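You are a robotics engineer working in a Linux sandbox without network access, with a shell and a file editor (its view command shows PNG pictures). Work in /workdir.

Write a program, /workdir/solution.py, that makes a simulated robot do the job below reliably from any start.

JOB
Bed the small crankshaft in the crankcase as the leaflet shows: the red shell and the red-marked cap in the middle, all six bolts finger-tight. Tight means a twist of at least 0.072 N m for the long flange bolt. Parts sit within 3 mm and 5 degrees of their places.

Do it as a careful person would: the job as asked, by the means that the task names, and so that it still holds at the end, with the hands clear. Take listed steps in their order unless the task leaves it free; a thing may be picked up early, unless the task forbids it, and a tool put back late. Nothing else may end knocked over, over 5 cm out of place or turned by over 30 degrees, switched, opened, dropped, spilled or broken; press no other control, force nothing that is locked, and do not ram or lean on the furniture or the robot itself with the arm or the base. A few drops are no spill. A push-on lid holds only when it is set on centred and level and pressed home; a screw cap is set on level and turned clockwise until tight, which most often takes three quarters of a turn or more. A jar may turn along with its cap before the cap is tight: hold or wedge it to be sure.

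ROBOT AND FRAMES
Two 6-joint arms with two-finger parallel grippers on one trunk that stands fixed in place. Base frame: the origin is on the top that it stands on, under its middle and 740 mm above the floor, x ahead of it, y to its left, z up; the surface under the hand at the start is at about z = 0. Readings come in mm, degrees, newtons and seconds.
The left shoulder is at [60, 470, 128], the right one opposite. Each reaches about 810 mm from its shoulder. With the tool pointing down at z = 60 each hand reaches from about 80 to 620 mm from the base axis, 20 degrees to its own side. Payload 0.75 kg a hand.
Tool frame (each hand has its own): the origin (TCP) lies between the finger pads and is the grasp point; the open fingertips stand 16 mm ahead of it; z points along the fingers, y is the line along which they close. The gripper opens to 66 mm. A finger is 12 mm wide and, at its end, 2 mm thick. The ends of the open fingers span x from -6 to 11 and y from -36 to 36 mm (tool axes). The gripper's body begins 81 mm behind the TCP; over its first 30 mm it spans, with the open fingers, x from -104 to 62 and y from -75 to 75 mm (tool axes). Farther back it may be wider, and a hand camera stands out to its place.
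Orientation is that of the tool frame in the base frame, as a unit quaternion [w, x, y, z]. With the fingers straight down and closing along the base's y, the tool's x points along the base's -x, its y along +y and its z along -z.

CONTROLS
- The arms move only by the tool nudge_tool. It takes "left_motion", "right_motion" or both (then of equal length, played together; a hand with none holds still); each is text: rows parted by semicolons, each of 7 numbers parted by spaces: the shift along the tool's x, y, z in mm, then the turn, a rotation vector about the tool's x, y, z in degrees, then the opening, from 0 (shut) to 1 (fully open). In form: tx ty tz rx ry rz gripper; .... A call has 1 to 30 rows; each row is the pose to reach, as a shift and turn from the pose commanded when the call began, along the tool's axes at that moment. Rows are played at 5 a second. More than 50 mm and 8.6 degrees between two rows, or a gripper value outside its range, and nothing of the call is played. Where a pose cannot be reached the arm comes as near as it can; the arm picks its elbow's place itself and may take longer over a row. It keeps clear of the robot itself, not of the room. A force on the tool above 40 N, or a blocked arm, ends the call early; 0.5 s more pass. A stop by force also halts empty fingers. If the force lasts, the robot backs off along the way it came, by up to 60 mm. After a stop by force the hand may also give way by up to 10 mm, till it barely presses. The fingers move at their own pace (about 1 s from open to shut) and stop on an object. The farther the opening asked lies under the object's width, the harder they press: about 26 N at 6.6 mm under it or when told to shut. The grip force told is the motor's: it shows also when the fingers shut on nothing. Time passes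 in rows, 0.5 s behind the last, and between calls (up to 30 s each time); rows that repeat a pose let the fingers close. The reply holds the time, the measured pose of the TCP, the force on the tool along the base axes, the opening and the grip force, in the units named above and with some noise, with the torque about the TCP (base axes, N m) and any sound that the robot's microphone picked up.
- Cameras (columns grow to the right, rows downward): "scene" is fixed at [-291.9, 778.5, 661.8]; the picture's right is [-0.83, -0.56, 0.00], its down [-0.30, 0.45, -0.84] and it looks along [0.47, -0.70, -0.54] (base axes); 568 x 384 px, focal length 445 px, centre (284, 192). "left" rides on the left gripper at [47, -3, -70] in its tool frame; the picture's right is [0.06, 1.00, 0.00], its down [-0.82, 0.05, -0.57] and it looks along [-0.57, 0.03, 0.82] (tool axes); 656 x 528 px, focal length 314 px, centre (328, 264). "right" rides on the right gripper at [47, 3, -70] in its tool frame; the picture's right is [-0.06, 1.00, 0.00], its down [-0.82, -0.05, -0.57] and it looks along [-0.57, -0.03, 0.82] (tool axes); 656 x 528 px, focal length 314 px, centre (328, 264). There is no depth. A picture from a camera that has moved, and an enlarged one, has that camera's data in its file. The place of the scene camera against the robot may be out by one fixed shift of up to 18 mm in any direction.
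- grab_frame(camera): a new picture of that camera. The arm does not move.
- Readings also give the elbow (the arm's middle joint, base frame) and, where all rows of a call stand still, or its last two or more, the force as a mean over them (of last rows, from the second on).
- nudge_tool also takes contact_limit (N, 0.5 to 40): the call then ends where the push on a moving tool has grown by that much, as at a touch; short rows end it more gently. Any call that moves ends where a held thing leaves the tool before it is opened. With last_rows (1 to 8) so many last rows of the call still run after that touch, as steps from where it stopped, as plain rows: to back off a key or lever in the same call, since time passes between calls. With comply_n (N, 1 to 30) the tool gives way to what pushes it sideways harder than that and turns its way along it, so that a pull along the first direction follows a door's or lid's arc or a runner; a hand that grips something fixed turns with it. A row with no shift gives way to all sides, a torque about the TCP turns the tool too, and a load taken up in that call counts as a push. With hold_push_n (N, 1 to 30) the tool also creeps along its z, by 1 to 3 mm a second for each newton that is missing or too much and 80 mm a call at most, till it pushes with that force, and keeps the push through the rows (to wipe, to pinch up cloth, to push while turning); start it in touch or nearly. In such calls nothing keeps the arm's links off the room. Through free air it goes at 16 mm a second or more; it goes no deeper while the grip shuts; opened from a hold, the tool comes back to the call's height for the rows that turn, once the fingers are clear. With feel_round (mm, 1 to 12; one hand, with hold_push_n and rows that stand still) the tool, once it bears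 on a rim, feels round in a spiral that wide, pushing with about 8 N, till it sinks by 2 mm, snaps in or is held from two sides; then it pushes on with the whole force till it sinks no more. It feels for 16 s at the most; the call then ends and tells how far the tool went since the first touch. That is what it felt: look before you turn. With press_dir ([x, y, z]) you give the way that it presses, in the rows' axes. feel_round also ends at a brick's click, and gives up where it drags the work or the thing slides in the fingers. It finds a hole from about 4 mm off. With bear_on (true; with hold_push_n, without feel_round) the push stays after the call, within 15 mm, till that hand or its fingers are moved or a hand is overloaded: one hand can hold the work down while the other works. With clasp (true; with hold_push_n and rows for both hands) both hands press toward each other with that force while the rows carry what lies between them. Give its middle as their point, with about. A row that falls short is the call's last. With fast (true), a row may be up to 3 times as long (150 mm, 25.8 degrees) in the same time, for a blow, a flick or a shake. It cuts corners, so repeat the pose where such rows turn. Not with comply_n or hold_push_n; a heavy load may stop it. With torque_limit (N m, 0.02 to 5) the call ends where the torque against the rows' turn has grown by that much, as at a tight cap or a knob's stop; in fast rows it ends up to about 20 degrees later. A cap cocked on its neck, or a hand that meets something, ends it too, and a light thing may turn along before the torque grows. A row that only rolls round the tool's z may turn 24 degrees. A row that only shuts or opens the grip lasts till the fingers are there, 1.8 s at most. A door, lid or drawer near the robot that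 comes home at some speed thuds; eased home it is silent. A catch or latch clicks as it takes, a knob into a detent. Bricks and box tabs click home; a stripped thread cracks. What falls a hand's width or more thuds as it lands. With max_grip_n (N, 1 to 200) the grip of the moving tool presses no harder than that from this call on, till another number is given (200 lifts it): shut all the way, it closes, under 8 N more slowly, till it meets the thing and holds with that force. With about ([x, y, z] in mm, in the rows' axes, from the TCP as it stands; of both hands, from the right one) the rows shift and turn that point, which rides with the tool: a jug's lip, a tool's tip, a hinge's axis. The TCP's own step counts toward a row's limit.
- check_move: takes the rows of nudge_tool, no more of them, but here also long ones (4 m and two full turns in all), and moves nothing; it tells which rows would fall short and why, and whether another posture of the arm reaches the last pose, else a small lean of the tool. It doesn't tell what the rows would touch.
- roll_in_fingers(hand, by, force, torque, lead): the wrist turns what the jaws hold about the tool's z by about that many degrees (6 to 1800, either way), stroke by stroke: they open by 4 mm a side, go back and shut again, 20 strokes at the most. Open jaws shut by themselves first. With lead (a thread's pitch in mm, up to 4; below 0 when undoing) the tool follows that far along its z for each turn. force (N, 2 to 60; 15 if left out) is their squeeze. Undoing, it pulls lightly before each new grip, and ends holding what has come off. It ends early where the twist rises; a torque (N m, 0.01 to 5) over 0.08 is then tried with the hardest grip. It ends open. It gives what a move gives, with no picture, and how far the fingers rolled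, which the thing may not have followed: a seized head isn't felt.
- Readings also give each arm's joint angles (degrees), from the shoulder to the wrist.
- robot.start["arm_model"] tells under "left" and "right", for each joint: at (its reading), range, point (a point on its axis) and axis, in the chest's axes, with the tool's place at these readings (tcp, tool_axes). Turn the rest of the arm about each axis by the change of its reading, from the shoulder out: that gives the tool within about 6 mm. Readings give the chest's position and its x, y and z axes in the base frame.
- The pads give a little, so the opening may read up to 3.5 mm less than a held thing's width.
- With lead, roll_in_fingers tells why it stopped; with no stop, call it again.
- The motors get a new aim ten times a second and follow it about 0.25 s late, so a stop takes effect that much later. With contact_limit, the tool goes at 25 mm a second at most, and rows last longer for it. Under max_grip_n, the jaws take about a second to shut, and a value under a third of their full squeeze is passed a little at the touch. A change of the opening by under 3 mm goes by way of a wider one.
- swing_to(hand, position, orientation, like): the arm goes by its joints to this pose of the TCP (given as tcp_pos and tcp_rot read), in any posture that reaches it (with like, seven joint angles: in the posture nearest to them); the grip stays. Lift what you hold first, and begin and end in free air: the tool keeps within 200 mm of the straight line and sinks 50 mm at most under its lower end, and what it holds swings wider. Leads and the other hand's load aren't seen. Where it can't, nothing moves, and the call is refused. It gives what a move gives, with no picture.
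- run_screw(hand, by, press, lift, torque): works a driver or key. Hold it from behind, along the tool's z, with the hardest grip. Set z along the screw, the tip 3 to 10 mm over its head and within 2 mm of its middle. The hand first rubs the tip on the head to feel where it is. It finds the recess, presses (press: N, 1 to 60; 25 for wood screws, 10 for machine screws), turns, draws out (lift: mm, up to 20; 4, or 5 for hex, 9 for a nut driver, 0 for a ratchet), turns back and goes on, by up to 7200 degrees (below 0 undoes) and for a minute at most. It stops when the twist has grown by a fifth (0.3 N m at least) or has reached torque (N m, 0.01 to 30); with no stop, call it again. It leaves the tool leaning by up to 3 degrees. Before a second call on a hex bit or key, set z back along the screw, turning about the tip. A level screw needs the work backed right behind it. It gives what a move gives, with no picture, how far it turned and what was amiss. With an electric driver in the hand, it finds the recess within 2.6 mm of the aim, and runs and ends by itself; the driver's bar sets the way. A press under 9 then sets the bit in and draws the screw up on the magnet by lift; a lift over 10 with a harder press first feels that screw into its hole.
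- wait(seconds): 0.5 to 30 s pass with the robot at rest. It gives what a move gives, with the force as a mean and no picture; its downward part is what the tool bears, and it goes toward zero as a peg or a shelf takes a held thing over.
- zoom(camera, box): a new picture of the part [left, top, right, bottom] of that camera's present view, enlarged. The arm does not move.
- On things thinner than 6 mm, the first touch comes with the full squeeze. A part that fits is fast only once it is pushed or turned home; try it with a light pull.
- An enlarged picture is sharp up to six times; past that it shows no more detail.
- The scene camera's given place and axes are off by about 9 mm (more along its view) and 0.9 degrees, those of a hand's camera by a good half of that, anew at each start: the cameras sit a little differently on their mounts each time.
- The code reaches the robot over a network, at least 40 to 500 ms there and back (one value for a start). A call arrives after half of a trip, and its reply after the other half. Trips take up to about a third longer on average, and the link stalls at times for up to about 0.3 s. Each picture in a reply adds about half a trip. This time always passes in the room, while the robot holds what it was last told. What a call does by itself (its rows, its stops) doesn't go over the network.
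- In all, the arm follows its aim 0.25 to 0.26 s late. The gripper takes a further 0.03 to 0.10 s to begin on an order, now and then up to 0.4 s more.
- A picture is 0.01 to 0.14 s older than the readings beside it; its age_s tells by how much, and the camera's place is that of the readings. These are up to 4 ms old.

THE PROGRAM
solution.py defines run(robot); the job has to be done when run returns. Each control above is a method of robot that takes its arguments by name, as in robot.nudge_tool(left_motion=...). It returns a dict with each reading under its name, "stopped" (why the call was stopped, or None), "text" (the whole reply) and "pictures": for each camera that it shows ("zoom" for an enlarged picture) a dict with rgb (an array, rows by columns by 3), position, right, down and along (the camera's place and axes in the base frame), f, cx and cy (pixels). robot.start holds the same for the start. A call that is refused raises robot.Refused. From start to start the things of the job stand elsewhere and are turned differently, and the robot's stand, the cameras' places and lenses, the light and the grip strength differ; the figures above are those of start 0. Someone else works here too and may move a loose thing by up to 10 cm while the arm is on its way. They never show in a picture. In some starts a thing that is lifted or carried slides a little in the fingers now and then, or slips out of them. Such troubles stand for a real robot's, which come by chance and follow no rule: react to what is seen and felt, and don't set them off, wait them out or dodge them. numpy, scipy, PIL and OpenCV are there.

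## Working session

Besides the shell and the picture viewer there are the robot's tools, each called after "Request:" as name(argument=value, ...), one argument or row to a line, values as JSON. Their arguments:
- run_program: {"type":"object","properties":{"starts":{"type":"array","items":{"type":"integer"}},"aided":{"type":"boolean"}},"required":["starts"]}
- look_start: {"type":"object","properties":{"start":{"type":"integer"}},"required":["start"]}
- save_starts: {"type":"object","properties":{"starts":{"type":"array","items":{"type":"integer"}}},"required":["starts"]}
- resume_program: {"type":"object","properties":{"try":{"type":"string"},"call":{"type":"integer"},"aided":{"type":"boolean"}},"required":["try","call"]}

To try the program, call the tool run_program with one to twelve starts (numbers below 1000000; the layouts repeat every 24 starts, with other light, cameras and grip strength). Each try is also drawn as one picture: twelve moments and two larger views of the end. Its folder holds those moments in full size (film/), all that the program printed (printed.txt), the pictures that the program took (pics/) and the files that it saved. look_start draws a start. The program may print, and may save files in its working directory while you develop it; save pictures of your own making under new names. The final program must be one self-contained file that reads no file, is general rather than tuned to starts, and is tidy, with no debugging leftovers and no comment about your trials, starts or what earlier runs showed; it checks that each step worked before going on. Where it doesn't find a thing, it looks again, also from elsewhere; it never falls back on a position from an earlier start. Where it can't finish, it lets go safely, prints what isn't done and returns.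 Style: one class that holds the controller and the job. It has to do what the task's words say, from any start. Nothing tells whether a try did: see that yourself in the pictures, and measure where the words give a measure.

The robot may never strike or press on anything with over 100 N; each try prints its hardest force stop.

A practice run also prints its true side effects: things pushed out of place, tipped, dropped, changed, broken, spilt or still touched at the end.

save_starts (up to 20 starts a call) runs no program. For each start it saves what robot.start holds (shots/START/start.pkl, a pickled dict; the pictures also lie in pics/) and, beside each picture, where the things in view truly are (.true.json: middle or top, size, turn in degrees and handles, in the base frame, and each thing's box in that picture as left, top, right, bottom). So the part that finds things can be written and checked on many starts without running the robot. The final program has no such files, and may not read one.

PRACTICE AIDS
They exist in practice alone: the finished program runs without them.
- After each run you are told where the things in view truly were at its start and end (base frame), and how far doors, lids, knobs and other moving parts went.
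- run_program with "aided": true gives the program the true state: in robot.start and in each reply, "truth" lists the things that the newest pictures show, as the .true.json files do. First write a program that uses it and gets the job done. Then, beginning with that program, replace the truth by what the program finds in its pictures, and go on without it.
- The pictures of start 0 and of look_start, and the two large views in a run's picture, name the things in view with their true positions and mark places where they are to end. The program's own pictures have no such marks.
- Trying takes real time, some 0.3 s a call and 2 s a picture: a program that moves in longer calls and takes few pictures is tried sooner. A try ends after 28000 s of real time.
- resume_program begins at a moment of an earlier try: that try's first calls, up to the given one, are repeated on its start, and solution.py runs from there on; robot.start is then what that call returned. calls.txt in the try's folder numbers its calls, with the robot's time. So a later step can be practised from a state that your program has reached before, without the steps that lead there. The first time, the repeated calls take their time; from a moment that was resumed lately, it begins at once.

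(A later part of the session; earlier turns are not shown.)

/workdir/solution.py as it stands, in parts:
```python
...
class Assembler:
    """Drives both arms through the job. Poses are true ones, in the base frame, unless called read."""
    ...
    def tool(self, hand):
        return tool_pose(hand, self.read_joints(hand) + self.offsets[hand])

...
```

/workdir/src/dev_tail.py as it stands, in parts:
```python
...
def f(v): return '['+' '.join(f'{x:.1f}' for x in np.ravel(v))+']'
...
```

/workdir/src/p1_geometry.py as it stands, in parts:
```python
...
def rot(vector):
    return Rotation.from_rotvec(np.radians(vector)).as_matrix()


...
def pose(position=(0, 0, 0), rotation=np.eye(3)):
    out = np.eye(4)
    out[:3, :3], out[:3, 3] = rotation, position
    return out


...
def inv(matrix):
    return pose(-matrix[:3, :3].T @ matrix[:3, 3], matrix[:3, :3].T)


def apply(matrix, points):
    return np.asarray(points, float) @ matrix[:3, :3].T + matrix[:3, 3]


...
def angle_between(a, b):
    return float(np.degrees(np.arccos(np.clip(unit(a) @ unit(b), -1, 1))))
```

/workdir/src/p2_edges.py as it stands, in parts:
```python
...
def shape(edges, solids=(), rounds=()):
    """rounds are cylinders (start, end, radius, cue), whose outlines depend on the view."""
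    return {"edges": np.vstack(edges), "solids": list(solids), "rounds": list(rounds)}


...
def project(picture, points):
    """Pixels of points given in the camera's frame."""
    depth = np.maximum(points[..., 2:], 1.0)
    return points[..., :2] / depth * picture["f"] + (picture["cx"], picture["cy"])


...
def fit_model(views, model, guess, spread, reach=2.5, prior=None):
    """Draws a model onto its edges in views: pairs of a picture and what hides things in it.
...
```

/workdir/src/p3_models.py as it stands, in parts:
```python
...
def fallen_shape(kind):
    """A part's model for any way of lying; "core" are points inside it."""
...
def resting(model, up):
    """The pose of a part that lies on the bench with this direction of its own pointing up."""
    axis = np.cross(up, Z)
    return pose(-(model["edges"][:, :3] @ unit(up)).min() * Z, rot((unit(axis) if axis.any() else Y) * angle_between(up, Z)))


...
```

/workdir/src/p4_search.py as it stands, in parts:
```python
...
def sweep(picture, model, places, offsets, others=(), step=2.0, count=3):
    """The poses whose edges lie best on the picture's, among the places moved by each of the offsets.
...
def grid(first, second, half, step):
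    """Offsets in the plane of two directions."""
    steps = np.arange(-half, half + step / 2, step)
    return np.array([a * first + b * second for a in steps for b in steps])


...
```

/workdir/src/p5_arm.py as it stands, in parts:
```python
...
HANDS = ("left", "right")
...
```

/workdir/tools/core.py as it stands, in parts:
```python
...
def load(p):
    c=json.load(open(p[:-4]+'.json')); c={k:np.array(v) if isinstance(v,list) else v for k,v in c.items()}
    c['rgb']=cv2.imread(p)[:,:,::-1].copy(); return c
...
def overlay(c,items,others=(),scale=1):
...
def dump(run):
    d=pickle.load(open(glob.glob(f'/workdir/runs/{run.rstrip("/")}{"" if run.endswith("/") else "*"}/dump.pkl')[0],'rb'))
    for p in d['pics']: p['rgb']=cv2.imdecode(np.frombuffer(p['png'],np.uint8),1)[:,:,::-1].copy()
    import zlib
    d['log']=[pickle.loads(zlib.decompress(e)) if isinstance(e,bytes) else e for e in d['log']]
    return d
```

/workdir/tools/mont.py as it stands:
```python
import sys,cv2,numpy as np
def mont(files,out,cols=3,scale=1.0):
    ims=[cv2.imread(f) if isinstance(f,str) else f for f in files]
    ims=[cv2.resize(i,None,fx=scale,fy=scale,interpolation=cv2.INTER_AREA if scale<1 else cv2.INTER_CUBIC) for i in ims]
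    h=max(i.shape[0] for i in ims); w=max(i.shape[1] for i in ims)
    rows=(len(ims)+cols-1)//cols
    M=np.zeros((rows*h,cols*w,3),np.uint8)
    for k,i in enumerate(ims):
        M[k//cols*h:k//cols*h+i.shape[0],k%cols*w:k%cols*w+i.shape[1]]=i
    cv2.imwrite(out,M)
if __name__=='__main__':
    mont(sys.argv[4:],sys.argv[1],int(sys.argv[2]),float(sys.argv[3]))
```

```bash
cd /workdir && cat >> tools/core.py <<'E'
def track(d,name,lo=0,hi=1e9):
    last={}
    for n,c,a,r in d['log']:
        if lo<=n<=hi:
            cur=sorted((tuple(int(v) for v in t['centre']),int(t.get('yaw_deg',t.get('yaw',t.get('turn',0))) or 0),tuple(int(v) for v in t['size'])) for t in r.get('truth') or [] if name in t['name'])
            for e in cur:
                if e not in last: print(n,name,*e); last[e]=1
def show(d,ns,cols=3,w=460,out='/workdir/view/a.png',items=None):
    import os
    ims=[]
    for n in ns:
        p=min(d['pics'],key=lambda p:abs(p['n']-n)); im=overlay(p,[(m,inv(p['camera'])@P) for m,P in items[n]]) if items and n in items else p['rgb'][:,:,::-1].copy()
        im=cv2.resize(im,(w,int(w*im.shape[0]/im.shape[1])),interpolation=cv2.INTER_AREA); cv2.putText(im,str(p['n']),(5,20),0,.7,(0,255,255),2); ims.append(im)
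    if os.path.exists(out): os.remove(out)
    mont(ims,out,cols)
E
cat > /tmp/a.py <<'E'
import sys; sys.path.insert(0,'/workdir/tools')
from core import *
d=dump('038_start16/')
print([r['truth'][0] for n,c,a,r in d['log'] if r.get('truth')][0])
track(d,'shell holder'); track(d,'copper',150,430)
for n,c,a,r in d['log'][175:196]: print(n,c,r.get('right_tcp_pos'),r.get('right_finger_gap'),r.get('right_ft_force'))
show(d,(172,176,203,207,241,253))
E
python3 /tmp/a.py;  grep -v ">> stops so far" runs/038_start16/notes.txt | awk '$1>172 && $1<196' | cut -c1-150
```

```text
{'name': 'small crankshaft', 'centre': [60.0, -247.0, 42.0], 'size': [189.0, 62.0, 53.0], 'yaw': 100.0, 'tilt': 0, 'foot_top_z': [16.0, 68.0]}
1 shell holder (195, -242, 12) 59 (144, 52, 24)
193 shell holder (194, -243, 12) 59 (144, 52, 24)
195 shell holder (195, -245, 12) 57 (144, 52, 24)
197 shell holder (195, -245, 12) 56 (144, 52, 24)
266 shell holder (193, -250, 12) 57 (144, 52, 24)
267 shell holder (198, -241, 12) 57 (144, 52, 24)
268 shell holder (200, -237, 12) 57 (144, 52, 24)
269 shell holder (208, -230, 12) 57 (144, 52, 24)
270 shell holder (206, -232, 12) 57 (144, 52, 24)
361 shell holder (207, -232, 12) 56 (144, 52, 24)
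400 shell holder (207, -231, 12) 56 (144, 52, 24)
401 shell holder (206, -232, 12) 55 (144, 52, 24)
539 shell holder (203, -222, 12) 52 (144, 52, 24)
540 shell holder (204, -222, 12) 52 (144, 52, 24)
544 shell holder (203, -223, 12) 52 (144, 52, 24)
548 shell holder (200, -221, 12) 50 (144, 52, 24)
550 shell holder (194, -225, 12) 54 (144, 52, 24)
552 shell holder (192, -229, 12) 54 (144, 52, 24)
553 shell holder (192, -228, 12) 54 (144, 52, 24)
598 shell holder (193, -224, 12) 54 (144, 52, 24)
599 shell holder (194, -224, 12) 54 (144, 52, 24)
602 shell holder (192, -225, 12) 54 (144, 52, 24)
606 shell holder (191, -225, 12) 54 (144, 52, 24)
607 shell holder (192, -224, 12) 53 (144, 52, 24)
611 shell holder (192, -223, 12) 53 (144, 52, 24)
637 shell holder (193, -223, 12) 52 (144, 52, 24)
756 shell holder (195, -221, 12) 52 (144, 52, 24)
757 shell holder (197, -218, 12) 52 (144, 52, 24)
759 shell holder (197, -217, 12) 52 (144, 52, 24)
762 shell holder (200, -215, 12) 53 (144, 52, 24)
764 shell holder (194, -221, 12) 51 (144, 52, 24)
765 shell holder (194, -222, 12) 51 (144, 52, 24)
805 shell holder (198, -212, 12) 51 (144, 52, 24)
806 shell holder (198, -211, 12) 51 (144, 52, 24)
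807 shell holder (202, -202, 12) 51 (144, 52, 24)
808 shell holder (196, -210, 12) 54 (144, 52, 24)
809 shell holder (197, -210, 12) 53 (144, 52, 24)
810 shell holder (195, -211, 12) 53 (144, 52, 24)
811 shell holder (195, -212, 12) 54 (144, 52, 24)
845 shell holder (195, -208, 12) 54 (144, 52, 24)
846 shell holder (196, -207, 12) 54 (144, 52, 24)
852 shell holder (196, -207, 12) 55 (144, 52, 24)
853 shell holder (196, -206, 12) 55 (144, 52, 24)
856 shell holder (195, -206, 12) 55 (144, 52, 24)
872 shell holder (195, -205, 12) 55 (144, 52, 24)
876 shell holder (193, -206, 12) 55 (144, 52, 24)
877 shell holder (193, -207, 12) 55 (144, 52, 24)
878 shell holder (192, -207, 12) 55 (144, 52, 24)
884 shell holder (191, -202, 12) 57 (144, 52, 24)
887 shell holder (191, -203, 12) 57 (144, 52, 24)
891 shell holder (193, -200, 12) 57 (144, 52, 24)
893 shell holder (193, -199, 12) 57 (144, 52, 24)
933 shell holder (194, -194, 12) 57 (144, 52, 24)
934 shell holder (190, -191, 12) 58 (144, 52, 24)
936 shell holder (199, -201, 12) 55 (144, 52, 24)
975 shell holder (199, -200, 12) 55 (144, 52, 24)
1000 shell holder (199, -199, 12) 55 (144, 52, 24)
1001 shell holder (197, -201, 12) 54 (144, 52, 24)
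1272 shell holder (198, -199, 12) 55 (144, 52, 24)
1274 shell holder (197, -199, 12) 55 (144, 52, 24)
150 copper (168, -287, 21) 59 (18, 34, 17)
150 copper (195, -242, 21) 59 (18, 34, 17)
189 copper (176, -275, 16) 88 (18, 34, 17)
190 copper (176, -275, 16) 73 (18, 34, 17)
193 copper (175, -275, 16) -175 (18, 34, 17)
193 copper (194, -243, 21) 59 (18, 34, 17)
194 copper (175, -276, 16) 73 (18, 34, 17)
195 copper (174, -277, 17) 90 (18, 34, 17)
195 copper (195, -246, 21) 57 (18, 34, 17)
196 copper (195, -245, 21) 57 (18, 34, 17)
197 copper (174, -277, 16) 73 (18, 34, 17)
197 copper (195, -245, 21) 56 (18, 34, 17)
266 copper (171, -282, 17) 30 (18, 34, 17)
266 copper (193, -250, 21) 57 (18, 34, 17)
267 copper (176, -273, 17) 26 (18, 34, 17)
267 copper (198, -241, 21) 57 (18, 34, 17)
268 copper (179, -269, 17) 30 (18, 34, 17)
268 copper (200, -237, 21) 57 (18, 34, 17)
269 copper (186, -262, 18) 30 (18, 34, 17)
269 copper (208, -230, 21) 57 (18, 34, 17)
270 copper (185, -266, 19) 53 (18, 34, 17)
270 copper (206, -232, 21) 57 (18, 34, 17)
272 copper (188, -263, 19) 42 (18, 34, 17)
273 copper (188, -265, 19) 46 (18, 34, 17)
323 copper (185, -266, 19) 41 (18, 34, 17)
351 copper (206, -232, 21) 56 (18, 34, 17)
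353 copper (206, -231, 66) 56 (18, 34, 17)
354 copper (206, -231, 184) 56 (18, 34, 17)
355 copper (235, -189, 181) 56 (18, 34, 17)
356 copper (235, -188, 64) 56 (18, 34, 17)
357 copper (235, -187, 64) 56 (18, 34, 17)
359 copper (235, -189, 30) 56 (18, 34, 17)
360 copper (236, -188, 31) 56 (18, 34, 17)
361 copper (236, -188, 21) 56 (18, 34, 17)
362 copper (236, -189, 22) 56 (18, 34, 17)
363 copper (236, -189, 21) 56 (18, 34, 17)
400 copper (185, -265, 19) 40 (18, 34, 17)
400 copper (236, -188, 22) 54 (18, 34, 17)
401 copper (184, -265, 19) 40 (18, 34, 17)
401 copper (236, -189, 22) 54 (18, 34, 17)
402 copper (236, -189, 64) 53 (18, 34, 17)
403 copper (238, -188, 187) 54 (18, 34, 17)
404 copper (135, 81, 186) 90 (18, 34, 17)
405 copper (138, 84, 97) 90 (18, 34, 17)
408 copper (138, 85, 74) 90 (18, 34, 17)
409 copper (140, 84, 72) 90 (18, 34, 17)
410 copper (140, 83, 72) 90 (18, 34, 17)
412 copper (141, 86, 72) 90 (18, 34, 17)
413 copper (141, 84, 72) 90 (18, 34, 17)
414 copper (141, 85, 76) 90 (18, 34, 17)
415 copper (141, 86, 73) 90 (18, 34, 17)
416 copper (141, 85, 74) 90 (18, 34, 17)
417 copper (141, 86, 75) 90 (18, 34, 17)
418 copper (140, 85, 68) 90 (18, 34, 17)
419 copper (141, 86, 64) 89 (18, 34, 17)
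421 copper (141, 86, 64) 90 (18, 34, 17)
176 zoom None None None
177 nudge_tool [175.4, -298.4, 65.5] 31.0 [1.5, 0.9, -1.9]
178 nudge_tool [173.6, -303.1, 34.8] 31.0 [0.8, -0.5, -5.2]
179 nudge_tool [177.5, -295.7, 39.0] 31.0 [-0.7, 1.3, 3.9]
180 nudge_tool [174.5, -300.7, 36.7] 31.0 [-3.3, -3.8, -0.6]
181 nudge_tool [175.8, -296.3, 40.2] 31.0 [0.9, 0.9, 3.3]
182 nudge_tool [177.1, -296.3, 40.1] 31.0 [2.2, 0.6, 1.8]
183 nudge_tool [174.6, -300.0, 38.0] 31.0 [-2.8, -2.6, 0.1]
184 nudge_tool [177.2, -296.0, 42.4] 31.0 [-0.8, 1.6, 2.4]
185 nudge_tool [175.8, -297.4, 38.6] 31.0 [1.7, 4.8, -1.2]
186 nudge_tool [176.6, -295.9, 42.0] 31.0 [1.5, -0.5, 2.0]
187 nudge_tool [174.4, -297.4, 39.3] 31.0 [2.8, 3.4, -2.9]
188 nudge_tool [176.6, -296.6, 41.9] 31.0 [-1.1, -1.4, 1.8]
189 nudge_tool [173.3, -300.5, 22.3] 31.0 [-0.2, 0.3, -3.4]
190 nudge_tool [177.0, -295.5, 26.9] 31.0 [0.8, 0.7, 4.0]
191 nudge_tool [173.9, -299.6, 22.2] 31.0 [0.9, -1.7, -4.1]
192 nudge_tool [176.9, -295.9, 26.5] 31.0 [1.5, -0.7, 2.7]
193 nudge_tool [173.9, -299.4, 22.3] 31.2 [-1.1, 0.6, -3.9]
194 nudge_tool [175.8, -296.9, 24.9] 30.7 [-0.5, -3.2, 0.7]
195 nudge_tool [175.6, -296.8, 24.6] 13.7 [1.1, -0.1, 1.1]
196 nudge_tool [175.6, -296.8, 24.6] 13.7 [0.7, -0.9, 1.3]
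176 t306  standing copper shell 0.71 [-0.7 0.6 0.0 0.0 0.0 -2.3] at [170.8 -286.3 29.9]
188 t322   settle True 10 [-0.1 -0.1 -0.9 -0.1 0.2 0.2] z 42.86
194 t330   settle True 5 [0.1 0.3 0.0 -0.0 0.0 0.1] z 26.86
195 t336  let go at [-29.1 306.9 -61.5] gap 13.7 F [1.1, -0.1, 1.1]
```

View /workdir/view/a.png

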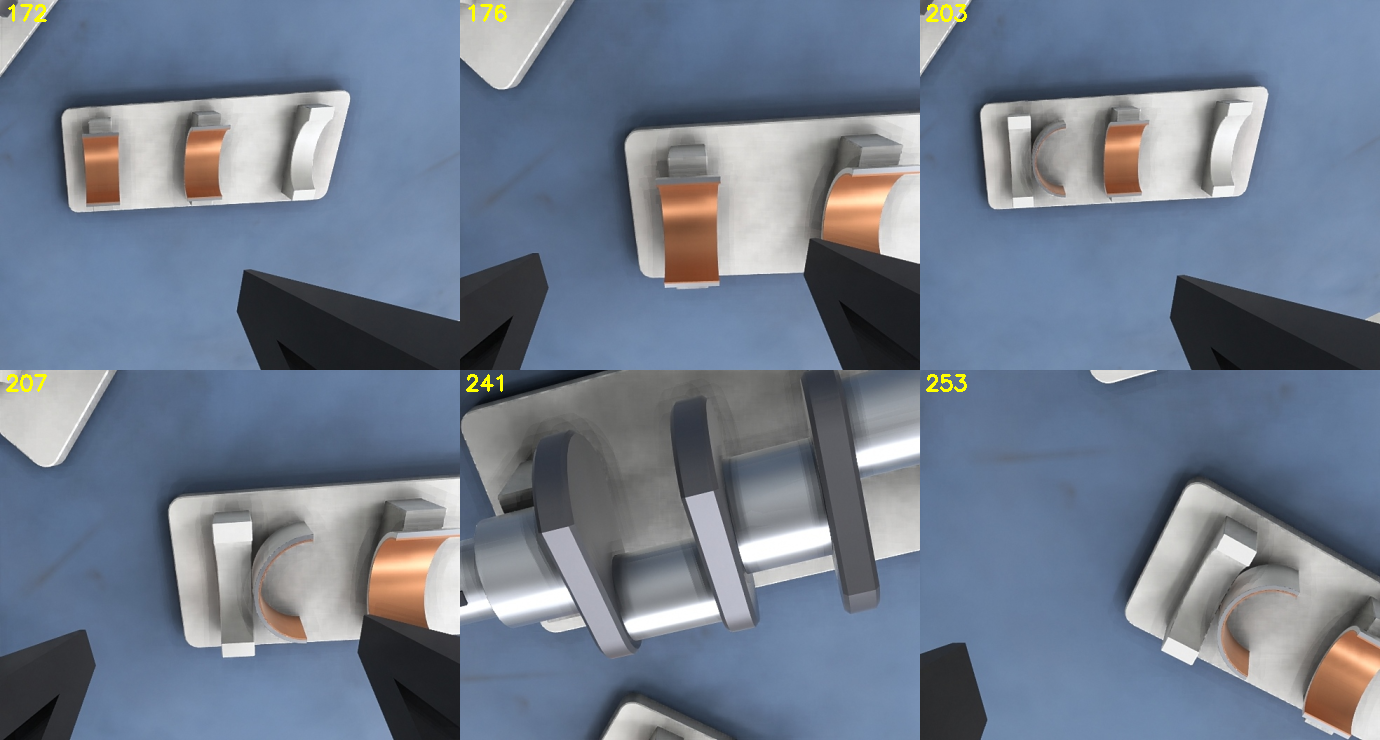

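```bash
cd /workdir && grep -v ">> stops so far" runs/038_start1/notes.txt | sed 's/stops so far.*//' | grep -E "TRANSFER|FOUND|>>|False|DRAG" | awk '$1>700' | cut -c1-130 | head -40; cat > /tmp/a.py <<'E'
import sys; sys.path.insert(0,'/workdir/tools')
from core import *
d=dump('038_start1/')
print([(p['n']) for p in d['pics'] if 95<p['n']<300])
show(d,(120,168,187,264,539,608,615,701,282),w=440)
E
python3 /tmp/a.py
```

```text
749 t1255 FOUND narrow cap [34.0 -167.9 -11.9] up [1.0 -0.1 -0.1]
754 t1262 TRANSFER right lean 6 to [350.0 -490.0 36.0] up [1.0 0.0 0.0]
762 t1278   settle False 1 [5.5 -11.7 -46.0 -4.9 -0.6 -0.3] z 26.13
767 t1287  grasp False 65.7
970 t1612 FOUND narrow cap [5.1 -177.1 13.9] up [1.0 0.0 -0.1]
975 t1616 TRANSFER right lean 2 to [350.0 -490.0 36.0] up [1.0 0.0 0.0]
1002 t1659  grasp False 66.2
1019 t1692 nudge_tool >> right hand out of reach, approached as far as the arm can: row 7 (row 7: the arm would meet the robot's b
1022 t1694 nudge_tool >> right hand out of reach, approached as far as the arm can: row 1 (row 1: the arm would meet the robot's b
1190 t1970 FOUND narrow cap [224.3 246.5 3.1] up [0.9 0.3 -0.2]
1195 t1974 TRANSFER left lean 19 to [290.0 460.0 36.0] up [1.0 0.0 0.0]
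1203 t1990   settle False 1 [-1.2 2.8 -37.3 2.1 0.4 1.0] z 38.09
1208 t1999  grasp False 65.9
1411 t2323 FOUND narrow cap [223.5 244.0 15.2] up [-0.5 0.9 -0.2]
1416 t2328 TRANSFER left lean 18 to [290.0 460.0 8.5] up [0.0 1.0 0.0]
1465 t2396   settle False 30 [0.7 -0.2 -3.4 -0.2 0.0 -0.4] z 38.98
1470 t2408  grasp False 65.9
1693 t2775 FOUND narrow cap [4.9 -178.1 6.8] up [1.0 0.0 -0.1]
1698 t2780 TRANSFER right lean 2 to [350.0 -490.0 36.0] up [1.0 0.0 0.0]
1713 t2807  grasp False 65.7
1946 t3170 FOUND narrow cap [288.2 -461.4 29.5] up [0.0 -0.2 -1.0]
1951 t3174 TRANSFER right lean 47 to [290.0 -460.0 36.0] up [1.0 0.0 0.0]
[120, 123, 126, 129, 132, 135, 138, 141, 144, 147, 150, 153, 156, 159, 162, 165, 168, 171, 174, 177, 180, 183, 189, 258, 261, 264, 267, 270, 273, 276, 279, 282, 285, 288, 291, 294, 297]
```

View /workdir/view/a.png

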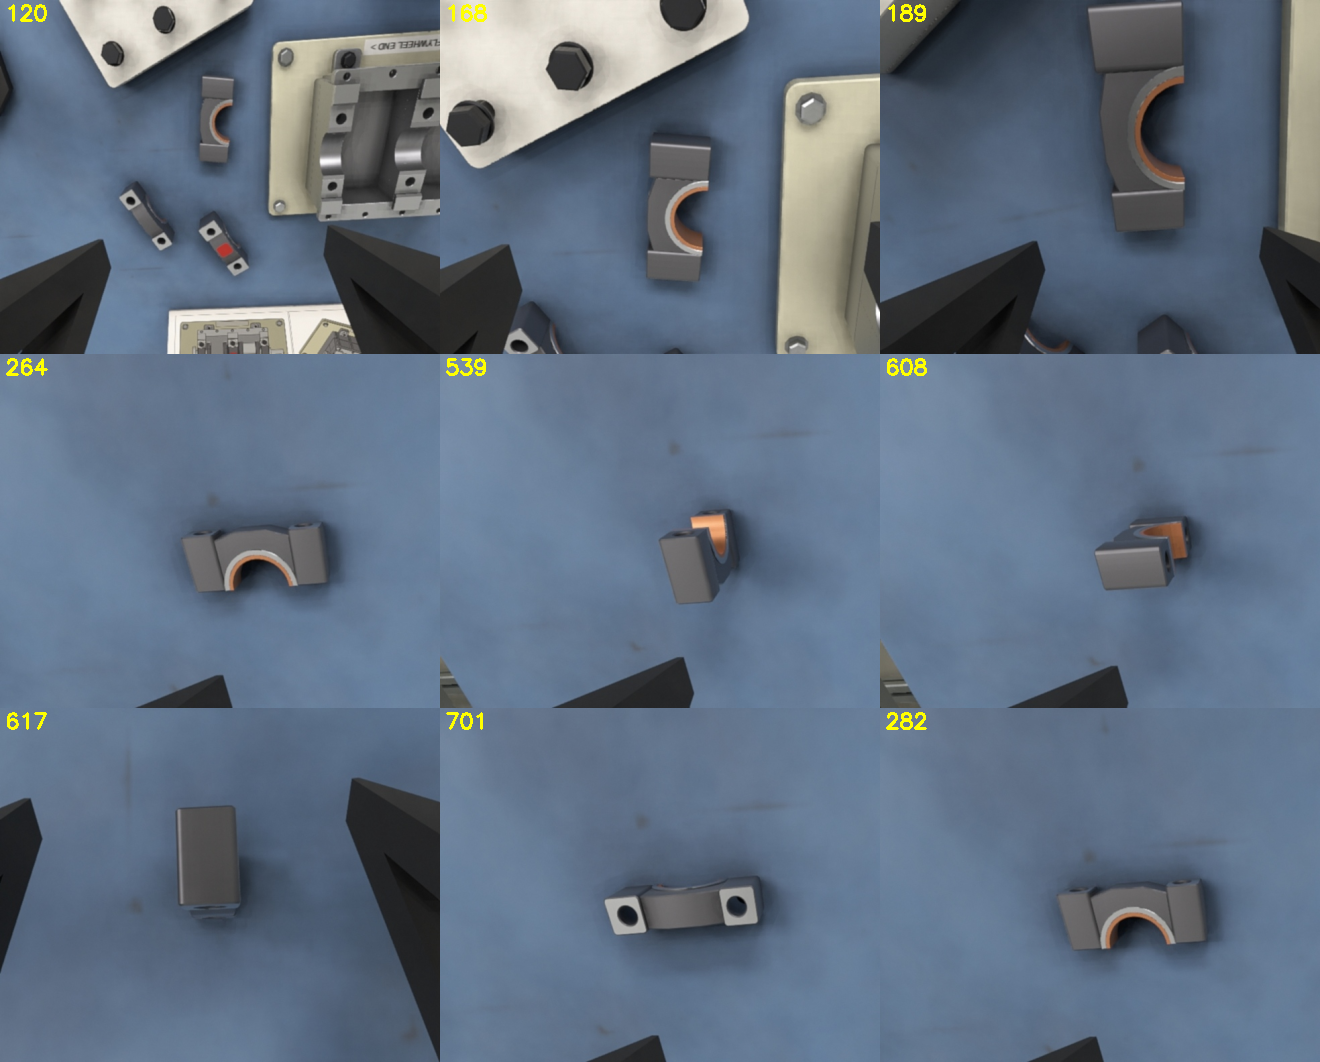

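```bash
cd /workdir; cat > /tmp/a.py <<'E'
import sys; sys.path.insert(0,'/workdir/tools')
from core import *
d=dump('038_start1/'); P={p['n']:p for p in d['pics']}
m=fallen_shape('narrow cap'); ims=[]
def best(p,up,xy):
    rest=resting(m,up); seen=inv(p['camera'])
    c=apply(rest,m['core'].mean(0))*(1,1,0)
    pl=[seen@pose((*xy,0),rot(Z*y))@pose(-c)@rest for y in range(0,360,6)]
    F=[fit_model([(p,[p['fingers']])],m,s,(3,3,3,3,3,3),2.0) for _,s in sweep(p,m,pl,grid(seen[:3,0],seen[:3,1],21,1.5),(),1.5,4)]
    return max(F,key=lambda f:f[1])
for n,up,xy in((189,Y,(140,-178)),(264,Y,(285,-460)),(539,X,(283,-455)),(608,X,(285,-470))):
    M,s,c=best(P[n],up,xy); print(n,s,c,(P[n]['camera']@M)[:3,3])
    px=project(P[n],apply(M,m['core'].mean(0))); im=overlay(P[n],[(m,M)],scale=2); x,y=(px*2).astype(int); r=330 if n==189 else 190
    im=cv2.copyMakeBorder(im,400,400,400,400,0)[y+400-r:y+400+r,x+400-r:x+400+r]; ims.append(cv2.resize(im,(620,620)))
mont(ims,'/workdir/view/a.png',2)
E
rm view/a.png; python3 /tmp/a.py
```

```text
189 0.7457627118644068 236 [ 141.68 -170.77    7.05]
264 0.696551724137931 435 [ 293.46 -460.26    8.35]
539 0.75 352 [ 281.38 -464.87   36.37]
608 0.8333333333333334 342 [ 285.26 -459.04   36.37]
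```

View /workdir/view/a.png

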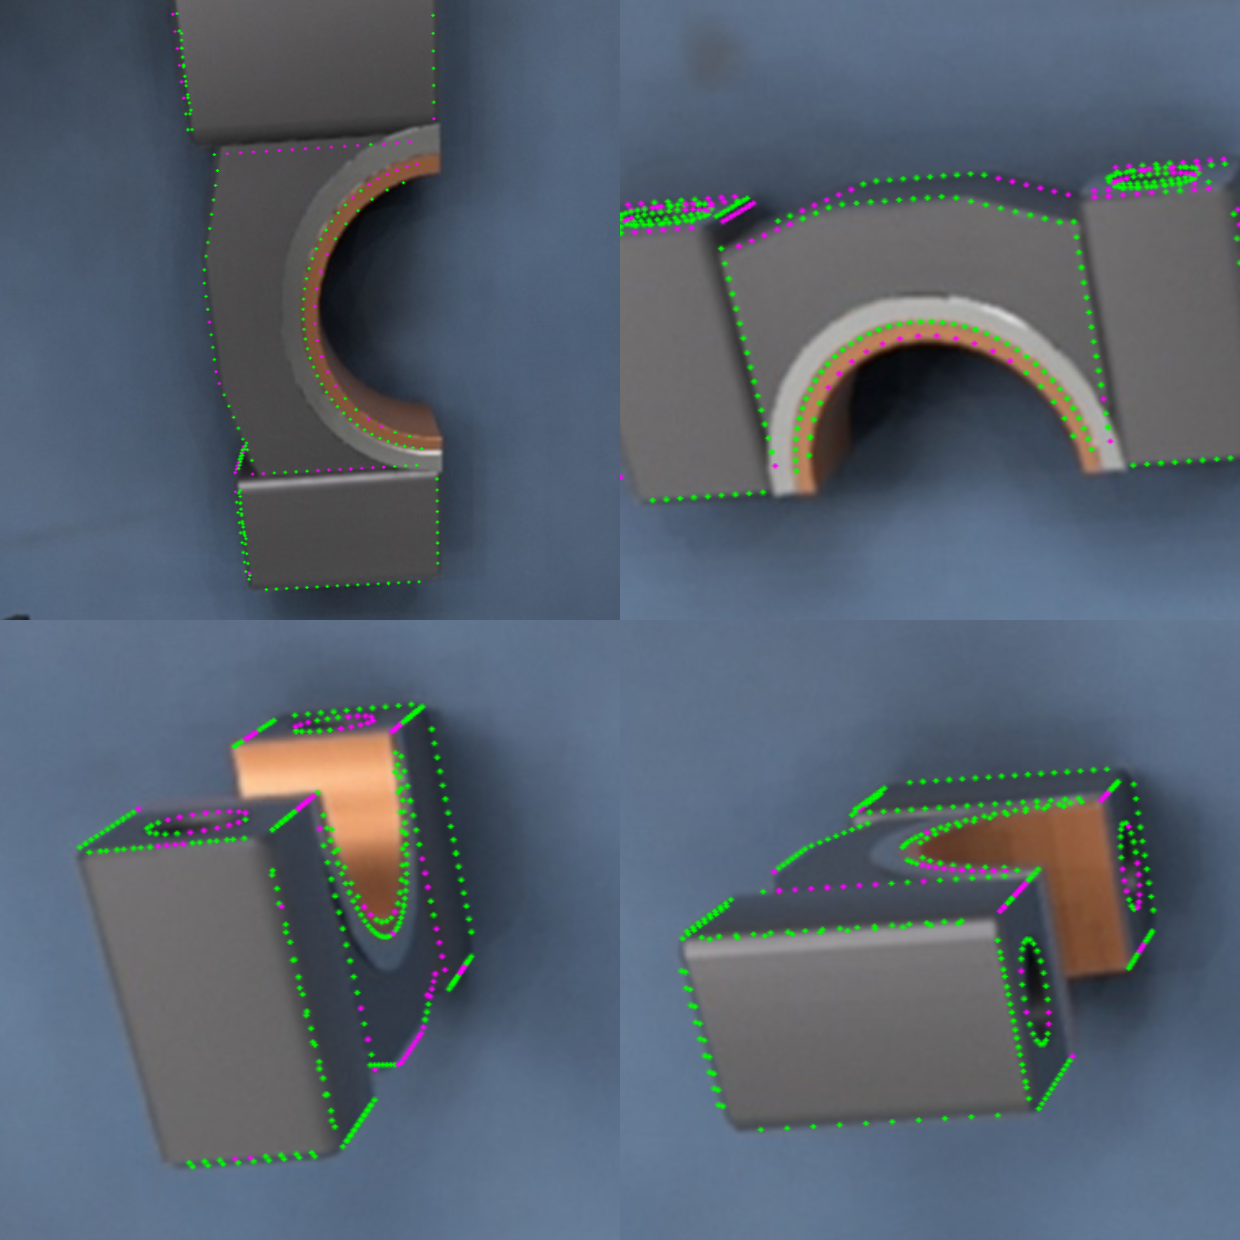

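```bash
cd /workdir && grep -hE "left the tool|leaves|thud|slip|taken .* False (0|1)\." runs/03[0-8]*/notes.txt | wc -l; grep -E "left the|slip|taken .* False [0-3]\.|grasp False [0-3]\." runs/03[0-8]*/notes.txt | cut -c1-170 | head -20;  echo; grep -E "^[0-9]+ t[0-9]+  held" runs/03[05678]*/notes.txt | python3 -c "
import sys,re
for l in sys.stdin:
    v=[float(x) for x in re.search(r'\[(.*)\]',l).group(1).split()]
    if abs(v[4])>4.5 or abs(v[2])>4.5 or abs(v[0])>2.5: print(l.strip()[5:120])
"; grep -v "settle True" runs/038_start3/notes.txt | awk '$1>440 && $1<600' | cut -c1-150
```

```text
23
runs/030_start3/notes.txt:194 t436 nudge_tool >> heard: thud stopped in row 9 (left hand): the held thing left the tool; the commanded pose is now the measured one
runs/035_start35/notes.txt:419 t722 taken wide cap False 0.0
runs/035_start45/notes.txt:331 t546 nudge_tool >> heard: thud stopped in row 9 (right hand): the held thing left the tool; the commanded pose is now the measure
runs/036_start13/notes.txt:177 t312 nudge_tool >> stopped in row 12 (right hand): the held thing left the tool; the commanded pose is now the measured one
runs/036_start13/notes.txt:177 t312 taken narrow cap False 0.0

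035_start45/notes.txt:564 t871  held bolt 0.67 [0.4 -0.0 0.3 -0.0 -9.0 0.0]
035_start45/notes.txt:675 t1012  held bolt 0.73 [-0.4 -0.0 -1.7 -0.0 11.0 0.0]
035_start45/notes.txt:847 t1247  held bolt 0.68 [-0.3 -0.0 -1.5 -0.0 5.3 0.0]
035_start45/notes.txt:895 t1309  held bolt 0.59 [0.9 -0.0 0.9 -0.0 -5.1 0.0]
038_start3/notes.txt:521 t1033  held bolt 0.65 [-0.8 -0.0 -0.8 0.0 10.1 -0.0]
443 t886  standing bolt 0.83 [-1.4 -0.9 -0.0 0.0 0.0 -0.4] at [13.7 -231.3 43.7]
459 t917  grasp True 11.7
459 t917 taken bolt True 11.7
464 t927  held bolt 0.68 [-0.1 -0.0 -0.0 -0.0 0.0 0.0]
464 t927  case [-0.5 -0.4 -0.0 0.0 -0.2 -0.1]
473 t944  hole [0.0 0.0 0.0]
477 t952  let go at [-28.9 -66.2 40.2] gap 11.7 F [0.2, 0.5, -3.1]
483 t962  case [0.0 -0.3 -0.2 0.2 -0.2 -0.2]
483 t962 INSPECT bolt [-26.5 -66.0 36.0] 0.76 [0.0 -0.1 1.8 0.0 0.0 -0.7]
483 t962 TAKE left bolt [128.2 14.5 109.8]
491 t980  standing bolt 0.8 [1.0 0.1 -0.0 -0.0 -0.0 0.5] at [127.1 14.4 109.8]
516 t1024  grasp True 12.1
516 t1024 taken bolt True 12.1
521 t1033  held bolt 0.65 [-0.8 -0.0 -0.8 0.0 10.1 -0.0]
521 t1033  case [0.3 0.0 0.1 -0.0 -0.1 0.2]
530 t1050  hole [-1.5 -0.0 0.0]
535 t1060   settle False 4 [2.1 0.3 -0.3 0.0 -0.2 -0.0] z 135.39
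536 t1062  let go at [-31.8 65.8 42.3] gap 12.1 F [-0.8, -0.4, -0.3]
542 t1071  case [0.7 -0.2 0.2 -0.1 -0.0 0.1]
547 t1080  case [-0.1 -0.3 -0.3 -0.1 0.0 0.0]
552 t1090  case [0.3 0.0 -0.0 -0.1 -0.1 0.1]
552 t1090 INSPECT bolt [-26.5 66.0 36.0] 0.79 None
552 t1090 MARK hunt
556 t1097  guesses [([42, 160, 39], '[1.0 -0.0 0.1]'), ([90, 129, 40], '[-0.0 -0.0 -1.0]'), ([47, 32, 40], '[0.0 0.0 -1.0]')]
562 t1111  examined 0.46 [41.1 162.4 13.9] up [1.0 -0.0 0.0]
568 t1121  examined 0.34 [92.7 128.3 12.4] up [-0.3 0.0 -0.9]
569 t1125 nudge_tool >> left hand out of reach, approached as far as the arm can: row 9 (row 9: the arm would meet the robot's body; s
574 t1132  examined 0.24 [66.0 44.7 49.7] up [-0.1 0.0 -1.0]
577 t1137  guesses [([40, 202, 12], '[-0.0 0.0 -1.0]'), ([224, 97, 39], '[1.0 0.0 0.1]'), ([61, 249, 11], '[1.0 0.0 0.1]')]
583 t1150  examined 0.29 [42.1 201.3 -8.1] up [-0.0 -0.2 -1.0]
589 t1161  examined 0.31 [229.6 100.9 33.4] up [0.9 0.5 0.1]
595 t1174  examined 0.35 [62.4 249.5 7.0] up [1.0 -0.2 -0.0]
598 t1179  guesses [([463, 63, 39], '[1.0 -0.0 0.1]'), ([460, 8, 13], '[-0.0 0.0 -1.0]')]
```

```bash
cd /workdir && sed -i "s/int(t.get('yaw_deg',t.get('yaw',t.get('turn',0))) or 0),tuple(int(v) for v in t\['size'\]))/int(t['yaw']),int(t['tilt']))/" tools/core.py && cat > /tmp/a.py <<'E'
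import sys; sys.path.insert(0,'/workdir/tools')
from core import *
d=dump('038_start3/')
for n,c,a,r in d['log'][470:545]:
    b=[(t['centre'],t['tilt']) for t in r.get('truth') or [] if 'flange' in t['name'] and t['centre'][2]>60 and t['centre'][0]<170]
    if c=='nudge_tool' and (n>512 or n<480): print(n,r['left_tcp_pos'],r['left_finger_gap'],r['left_ft_force'],b)
show(d,(483,491,521,542,547,552))
E
python3 /tmp/a.py
```

```text
471 [149.0, 296.3, 239.5] 66.3 [-0.9, -0.5, -0.2] [([132.0, 14.0, 126.0], 1)]
472 [149.0, 296.3, 239.5] 66.3 [0.1, 0.2, 0.3] [([133.0, 13.0, 126.0], 1)]
473 [149.0, 296.3, 239.5] 66.3 [-0.7, -0.1, -0.8] [([133.0, 11.0, 116.0], 1)]
474 [149.0, 296.3, 239.5] 66.3 [-0.6, -0.3, 1.1] [([133.0, 13.0, 99.0], 1)]
475 [149.0, 296.3, 239.5] 66.3 [-0.2, 0.2, 0.0] [([133.0, 15.0, 101.0], 1)]
476 [149.0, 296.3, 239.5] 66.3 [0.3, 0.1, 0.3] [([133.0, 14.0, 99.0], 1)]
477 [149.0, 296.3, 239.5] 66.3 [0.2, 0.2, 0.1] [([134.0, 14.0, 93.0], 0)]
478 [149.0, 296.3, 239.5] 66.3 [-0.4, 0.6, 0.1] [([134.0, 14.0, 93.0], 0)]
479 [149.0, 296.3, 239.5] 66.3 [-0.9, 0.7, 0.2] [([133.0, 14.0, 93.0], 0)]
513 [127.9, 11.5, 129.6] 23.6 [0.5, -0.1, -1.2] [([133.0, 14.0, 93.0], 0)]
514 [128.1, 11.6, 129.7] 12.1 [1.0, -5.8, 2.0] [([134.0, 14.0, 93.0], 0)]
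515 [128.1, 11.6, 129.7] 12.1 [0.9, -6.9, 2.9] [([134.0, 14.0, 93.0], 0)]
516 [127.8, 12.2, 172.8] 12.1 [-1.3, 5.8, -3.5] [([133.0, 15.0, 136.0], 0)]
517 [127.7, 11.3, 192.5] 12.1 [0.3, -7.6, 1.2] [([133.0, 14.0, 156.0], 0)]
518 [127.3, 142.3, 193.0] 12.1 [-0.1, -0.4, 1.1] [([134.0, 145.0, 156.0], 0)]
519 [127.1, 143.6, 165.5] 12.1 [0.4, -0.1, -0.7] [([133.0, 146.0, 128.0], 0)]
522 [132.0, 142.6, 162.9] 12.1 [-0.3, -0.3, -1.7] [([132.0, 146.0, 125.0], 10)]
523 [131.7, 142.1, 163.7] 12.1 [1.3, 0.0, -0.6] [([131.0, 145.0, 126.0], 10)]
524 [131.7, 141.7, 162.7] 12.1 [2.0, -2.2, 1.4] [([131.0, 145.0, 125.0], 10)]
525 [130.2, 141.3, 163.1] 12.1 [2.3, -3.0, 0.4] [([129.0, 145.0, 125.0], 10)]
526 [130.3, 141.7, 163.1] 12.1 [0.6, -1.8, 0.6] [([130.0, 145.0, 125.0], 10)]
527 [130.2, 142.5, 162.8] 12.1 [1.6, 0.2, 1.0] [([129.0, 146.0, 125.0], 10)]
528 [133.8, 140.0, 160.7] 12.2 [3.6, -4.0, 11.0] [([131.0, 144.0, 125.0], 15)]
529 [128.6, 142.7, 162.2] 12.2 [1.0, -1.7, 0.0] [([126.0, 148.0, 127.0], 15)]
530 [128.2, 142.7, 152.4] 12.2 [-0.2, 0.1, -1.9] [([125.0, 147.0, 117.0], 16)]
531 [126.8, 142.0, 136.0] 12.1 [-1.0, 2.4, 0.0] [([121.0, 146.0, 102.0], 23)]
532 [126.7, 141.5, 136.2] 12.1 [-0.6, -0.8, -0.5] [([121.0, 145.0, 102.0], 23)]
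533 [126.8, 142.0, 136.3] 12.1 [-0.8, -1.2, 0.7] [([121.0, 146.0, 102.0], 23)]
534 [126.9, 142.1, 136.3] 12.1 [-1.5, -0.8, -0.1] [([121.0, 146.0, 102.0], 23)]
535 [127.0, 142.2, 136.3] 12.1 [-1.9, -0.2, -0.6] [([121.0, 146.0, 102.0], 23)]
536 [128.6, 142.4, 130.2] 12.1 [-0.8, -0.4, -0.3] [([118.0, 146.0, 98.0], 35)]
537 [128.6, 142.6, 130.3] 12.1 [-1.7, 2.2, -1.3] [([118.0, 146.0, 98.0], 35)]
538 [129.4, 141.3, 130.1] 23.2 [1.3, -4.5, 0.9] [([114.0, 146.0, 93.0], 39)]
539 [129.7, 141.6, 150.3] 23.2 [-0.7, -1.3, -0.1] [([114.0, 146.0, 93.0], 39)]
540 [130.2, 141.8, 150.2] 65.9 [-0.9, -0.4, -0.4] [([114.0, 146.0, 93.0], 39)]
543 [131.0, 142.3, 192.6] 65.9 [-0.5, -1.7, 1.1] [([114.0, 146.0, 93.0], 39)]
544 [130.2, 141.7, 192.7] 65.9 [-0.4, 1.0, -0.6] [([114.0, 146.0, 93.0], 39)]
545 [130.4, 142.4, 182.7] 65.9 [-0.9, 1.1, -2.6] [([114.0, 146.0, 93.0], 39)]
```

View /workdir/view/a.png

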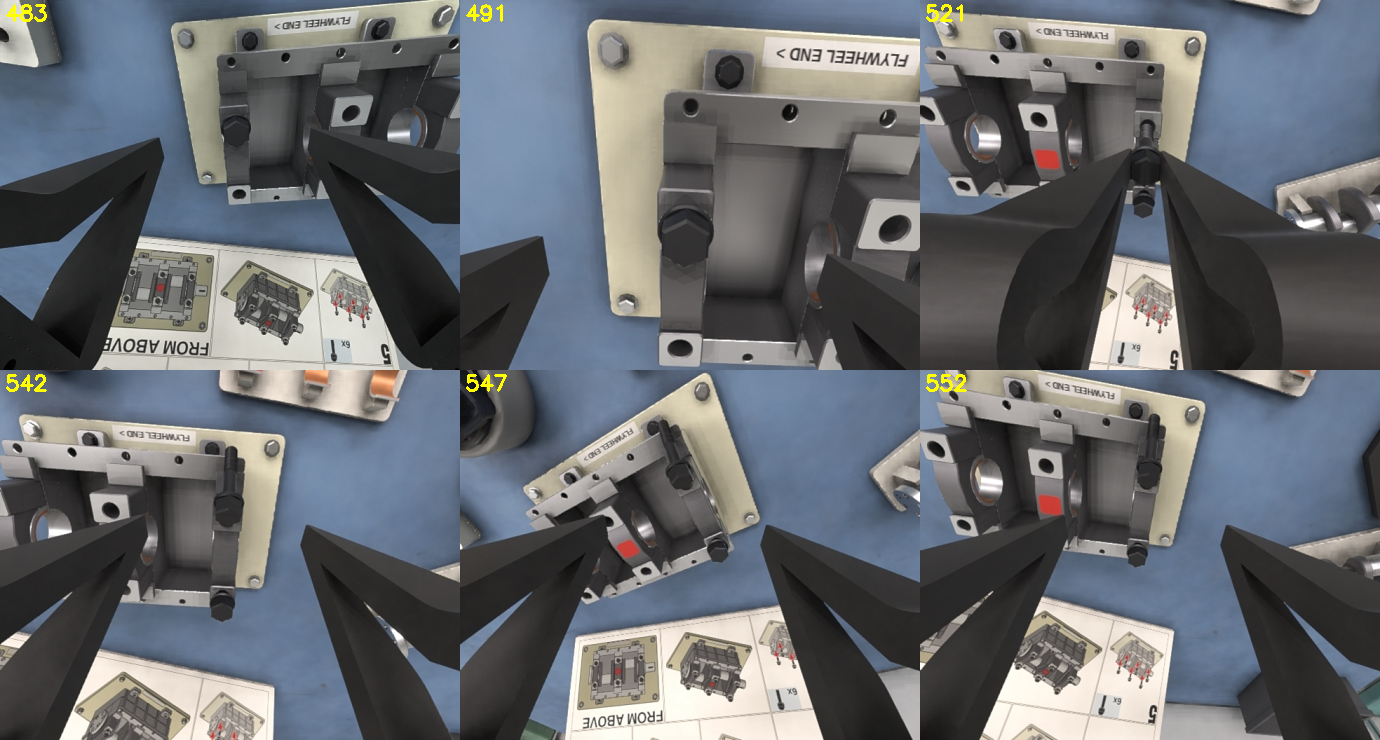

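```bash
cd /workdir; cat > tools/carry.py <<'E'
import sys; sys.path.insert(0,'/workdir/tools')
from core import *
def carries(run):
    d=pickle.load(open(f'/workdir/runs/{run}/dump.pkl','rb')); import zlib
    A=Assembler.__new__(Assembler); A.offsets=d['state']['offsets']; out=[]; cur={h:None for h in HANDS}
    for e in d['log']:
        n,c,a,r=pickle.loads(zlib.decompress(e))
        if 'left_tcp_pos' not in r or not r.get('truth'): continue
        A.reading=r
        for h in HANDS:
            if r[h+'_grip_force']>10 and r[h+'_finger_gap']>4:
                T=A.tool(h); t=min(r['truth'],key=lambda t:np.linalg.norm(np.array(t['centre'])-apply(T,(3,0,22))))
                if np.linalg.norm(np.array(t['centre'])-apply(T,(3,0,22)))>40: continue
                if cur[h] is None: cur[h]=[]; out.append(cur[h])
                cur[h].append((n,t['name'],np.array(t['centre'])-T[:3,3],t['tilt'],angle_between(T[:3,2],-Z),T[2,3],inv(T)[:3,:3]))
            else: cur[h]=None
    return out
if __name__=='__main__':
  tot=0
  for run in sys.argv[1:]:
    for C in carries(run):
        top=int(np.argmax([c[5] for c in C])); 
        if C[top][5]<170: continue
        C=C[:top+1]+[c for c in C[top+1:] if c[4]<1.5][:3]; tot+=1
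        dz=np.array([c[2][2] for c in C]); tl=np.array([c[3] for c in C])
        if np.ptp(dz)>3.4 or tl.max()>3 and max(c[4] for c in C)<3: print(run,C[0][1][:14],C[0][0],'dz',(dz-dz[0]).round().astype(int).tolist(),'tilt',tl.tolist())
  print(tot)
E
python3 tools/carry.py $(ls runs | grep -E "^03[568]") | cut -c1-200
```

```text
035_start28 shell holder 225 dz [0, 0, 9, 10, 9, 9, 9] tilt [0, 0, 0, 0, 0, 0, 0]
035_start3 shell holder 173 dz [0, 0, 9, 10, 9, 9, 9] tilt [0, 0, 0, 0, 0, 0, 0]
035_start34 shell holder 191 dz [0, 0, 9, 10, 9, 9, 9, 9] tilt [0, 0, 2, 1, 1, 1, 2, 2]
035_start35 shell holder 183 dz [0, 0, 9, 10, 10, 11, 10] tilt [0, 0, 1, 1, 1, 1, 1]
035_start36 shell holder 193 dz [0, 0, 9, 9, 9, 8, 8] tilt [0, 0, 0, 0, 1, 1, 1]
035_start37 shell holder 188 dz [0, 0, 10, 9, 9, 9, 9] tilt [0, 0, 2, 2, 2, 2, 2]
035_start40 shell holder 210 dz [0, 0, 10, 10, 10, 10, 10] tilt [0, 0, 0, 0, 1, 1, 1]
035_start42 shell holder 192 dz [0, 0, 9, 10, 9, 10, 10, 9] tilt [0, 0, 0, 0, 0, 0, 0, 0]
035_start43 shell holder 273 dz [0, 0, 9, 9, 10, 11, 10] tilt [0, 0, 1, 1, 2, 2, 2]
035_start45 shell holder 211 dz [0, 0, 9, 9, 10, 10, 10] tilt [0, 0, 1, 1, 1, 1, 1]
038_start1 narrow main ca 229 dz [0, 0, 0, 0, -2, -1, -1] tilt [92, 92, 92, 92, 89, 89, 89]
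038_start1 narrow main ca 575 dz [0, 0, 0, 1, 1, 0, 1] tilt [90, 90, 90, 90, 90, 90, 90]
038_start13 long flange bo 100 dz [0, 0, 0, 0, 4] tilt [0, 0, 1, 1, 30]
038_start13 long flange bo 145 dz [0, 0, -1, -1, 0, 0, -1] tilt [83, 83, 84, 83, 83, 83, 83]
038_start13 long flange bo 187 dz [0, 0, 0, 0, 8] tilt [87, 87, 87, 87, 5]
038_start15 shell holder 103 dz [0, 0, 9, 9] tilt [0, 0, 0, 1]
038_start16 shell holder 351 dz [0, 0, 10, 10, 9, 9, 9] tilt [0, 0, 0, 1, 1, 1, 1]
038_start16 copper bearing 628 dz [0, 0, 0, 0, 0, 0, 0, -1] tilt [8, 8, 8, 8, 11, 10, 10, 10]
038_start16 copper bearing 1004 dz [0, 0, 0, 0, 0, -1, 0] tilt [90, 90, 90, 90, 90, 90, 91]
038_start2 wide main cap 183 dz [0, 0, -1, -1, -2, -2, -1] tilt [90, 90, 90, 90, 89, 90, 89]
038_start2 wide main cap 288 dz [0, 0, 0, -1, -1, -1, 0, 0] tilt [90, 90, 90, 90, 91, 90, 90, 90]
038_start5 narrow main ca 105 dz [0, 0, 0, 1, 15] tilt [0, 0, 0, 1, 60]
038_start5 narrow main ca 188 dz [0, 0, -1, 0, 0, 0, 0] tilt [90, 90, 90, 90, 90, 90, 90]
038_start5 narrow main ca 320 dz [0, 0, 0, 0, 0, 0, 0] tilt [90, 90, 90, 89, 91, 91, 91]
038_start6 long flange bo 98 dz [0, 0, 1, 1, 5] tilt [1, 1, 1, 1, 26]
038_start6 long flange bo 140 dz [0, 0, -1, 0, 0, 0, 0] tilt [84, 84, 83, 84, 84, 84, 84]
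139
```

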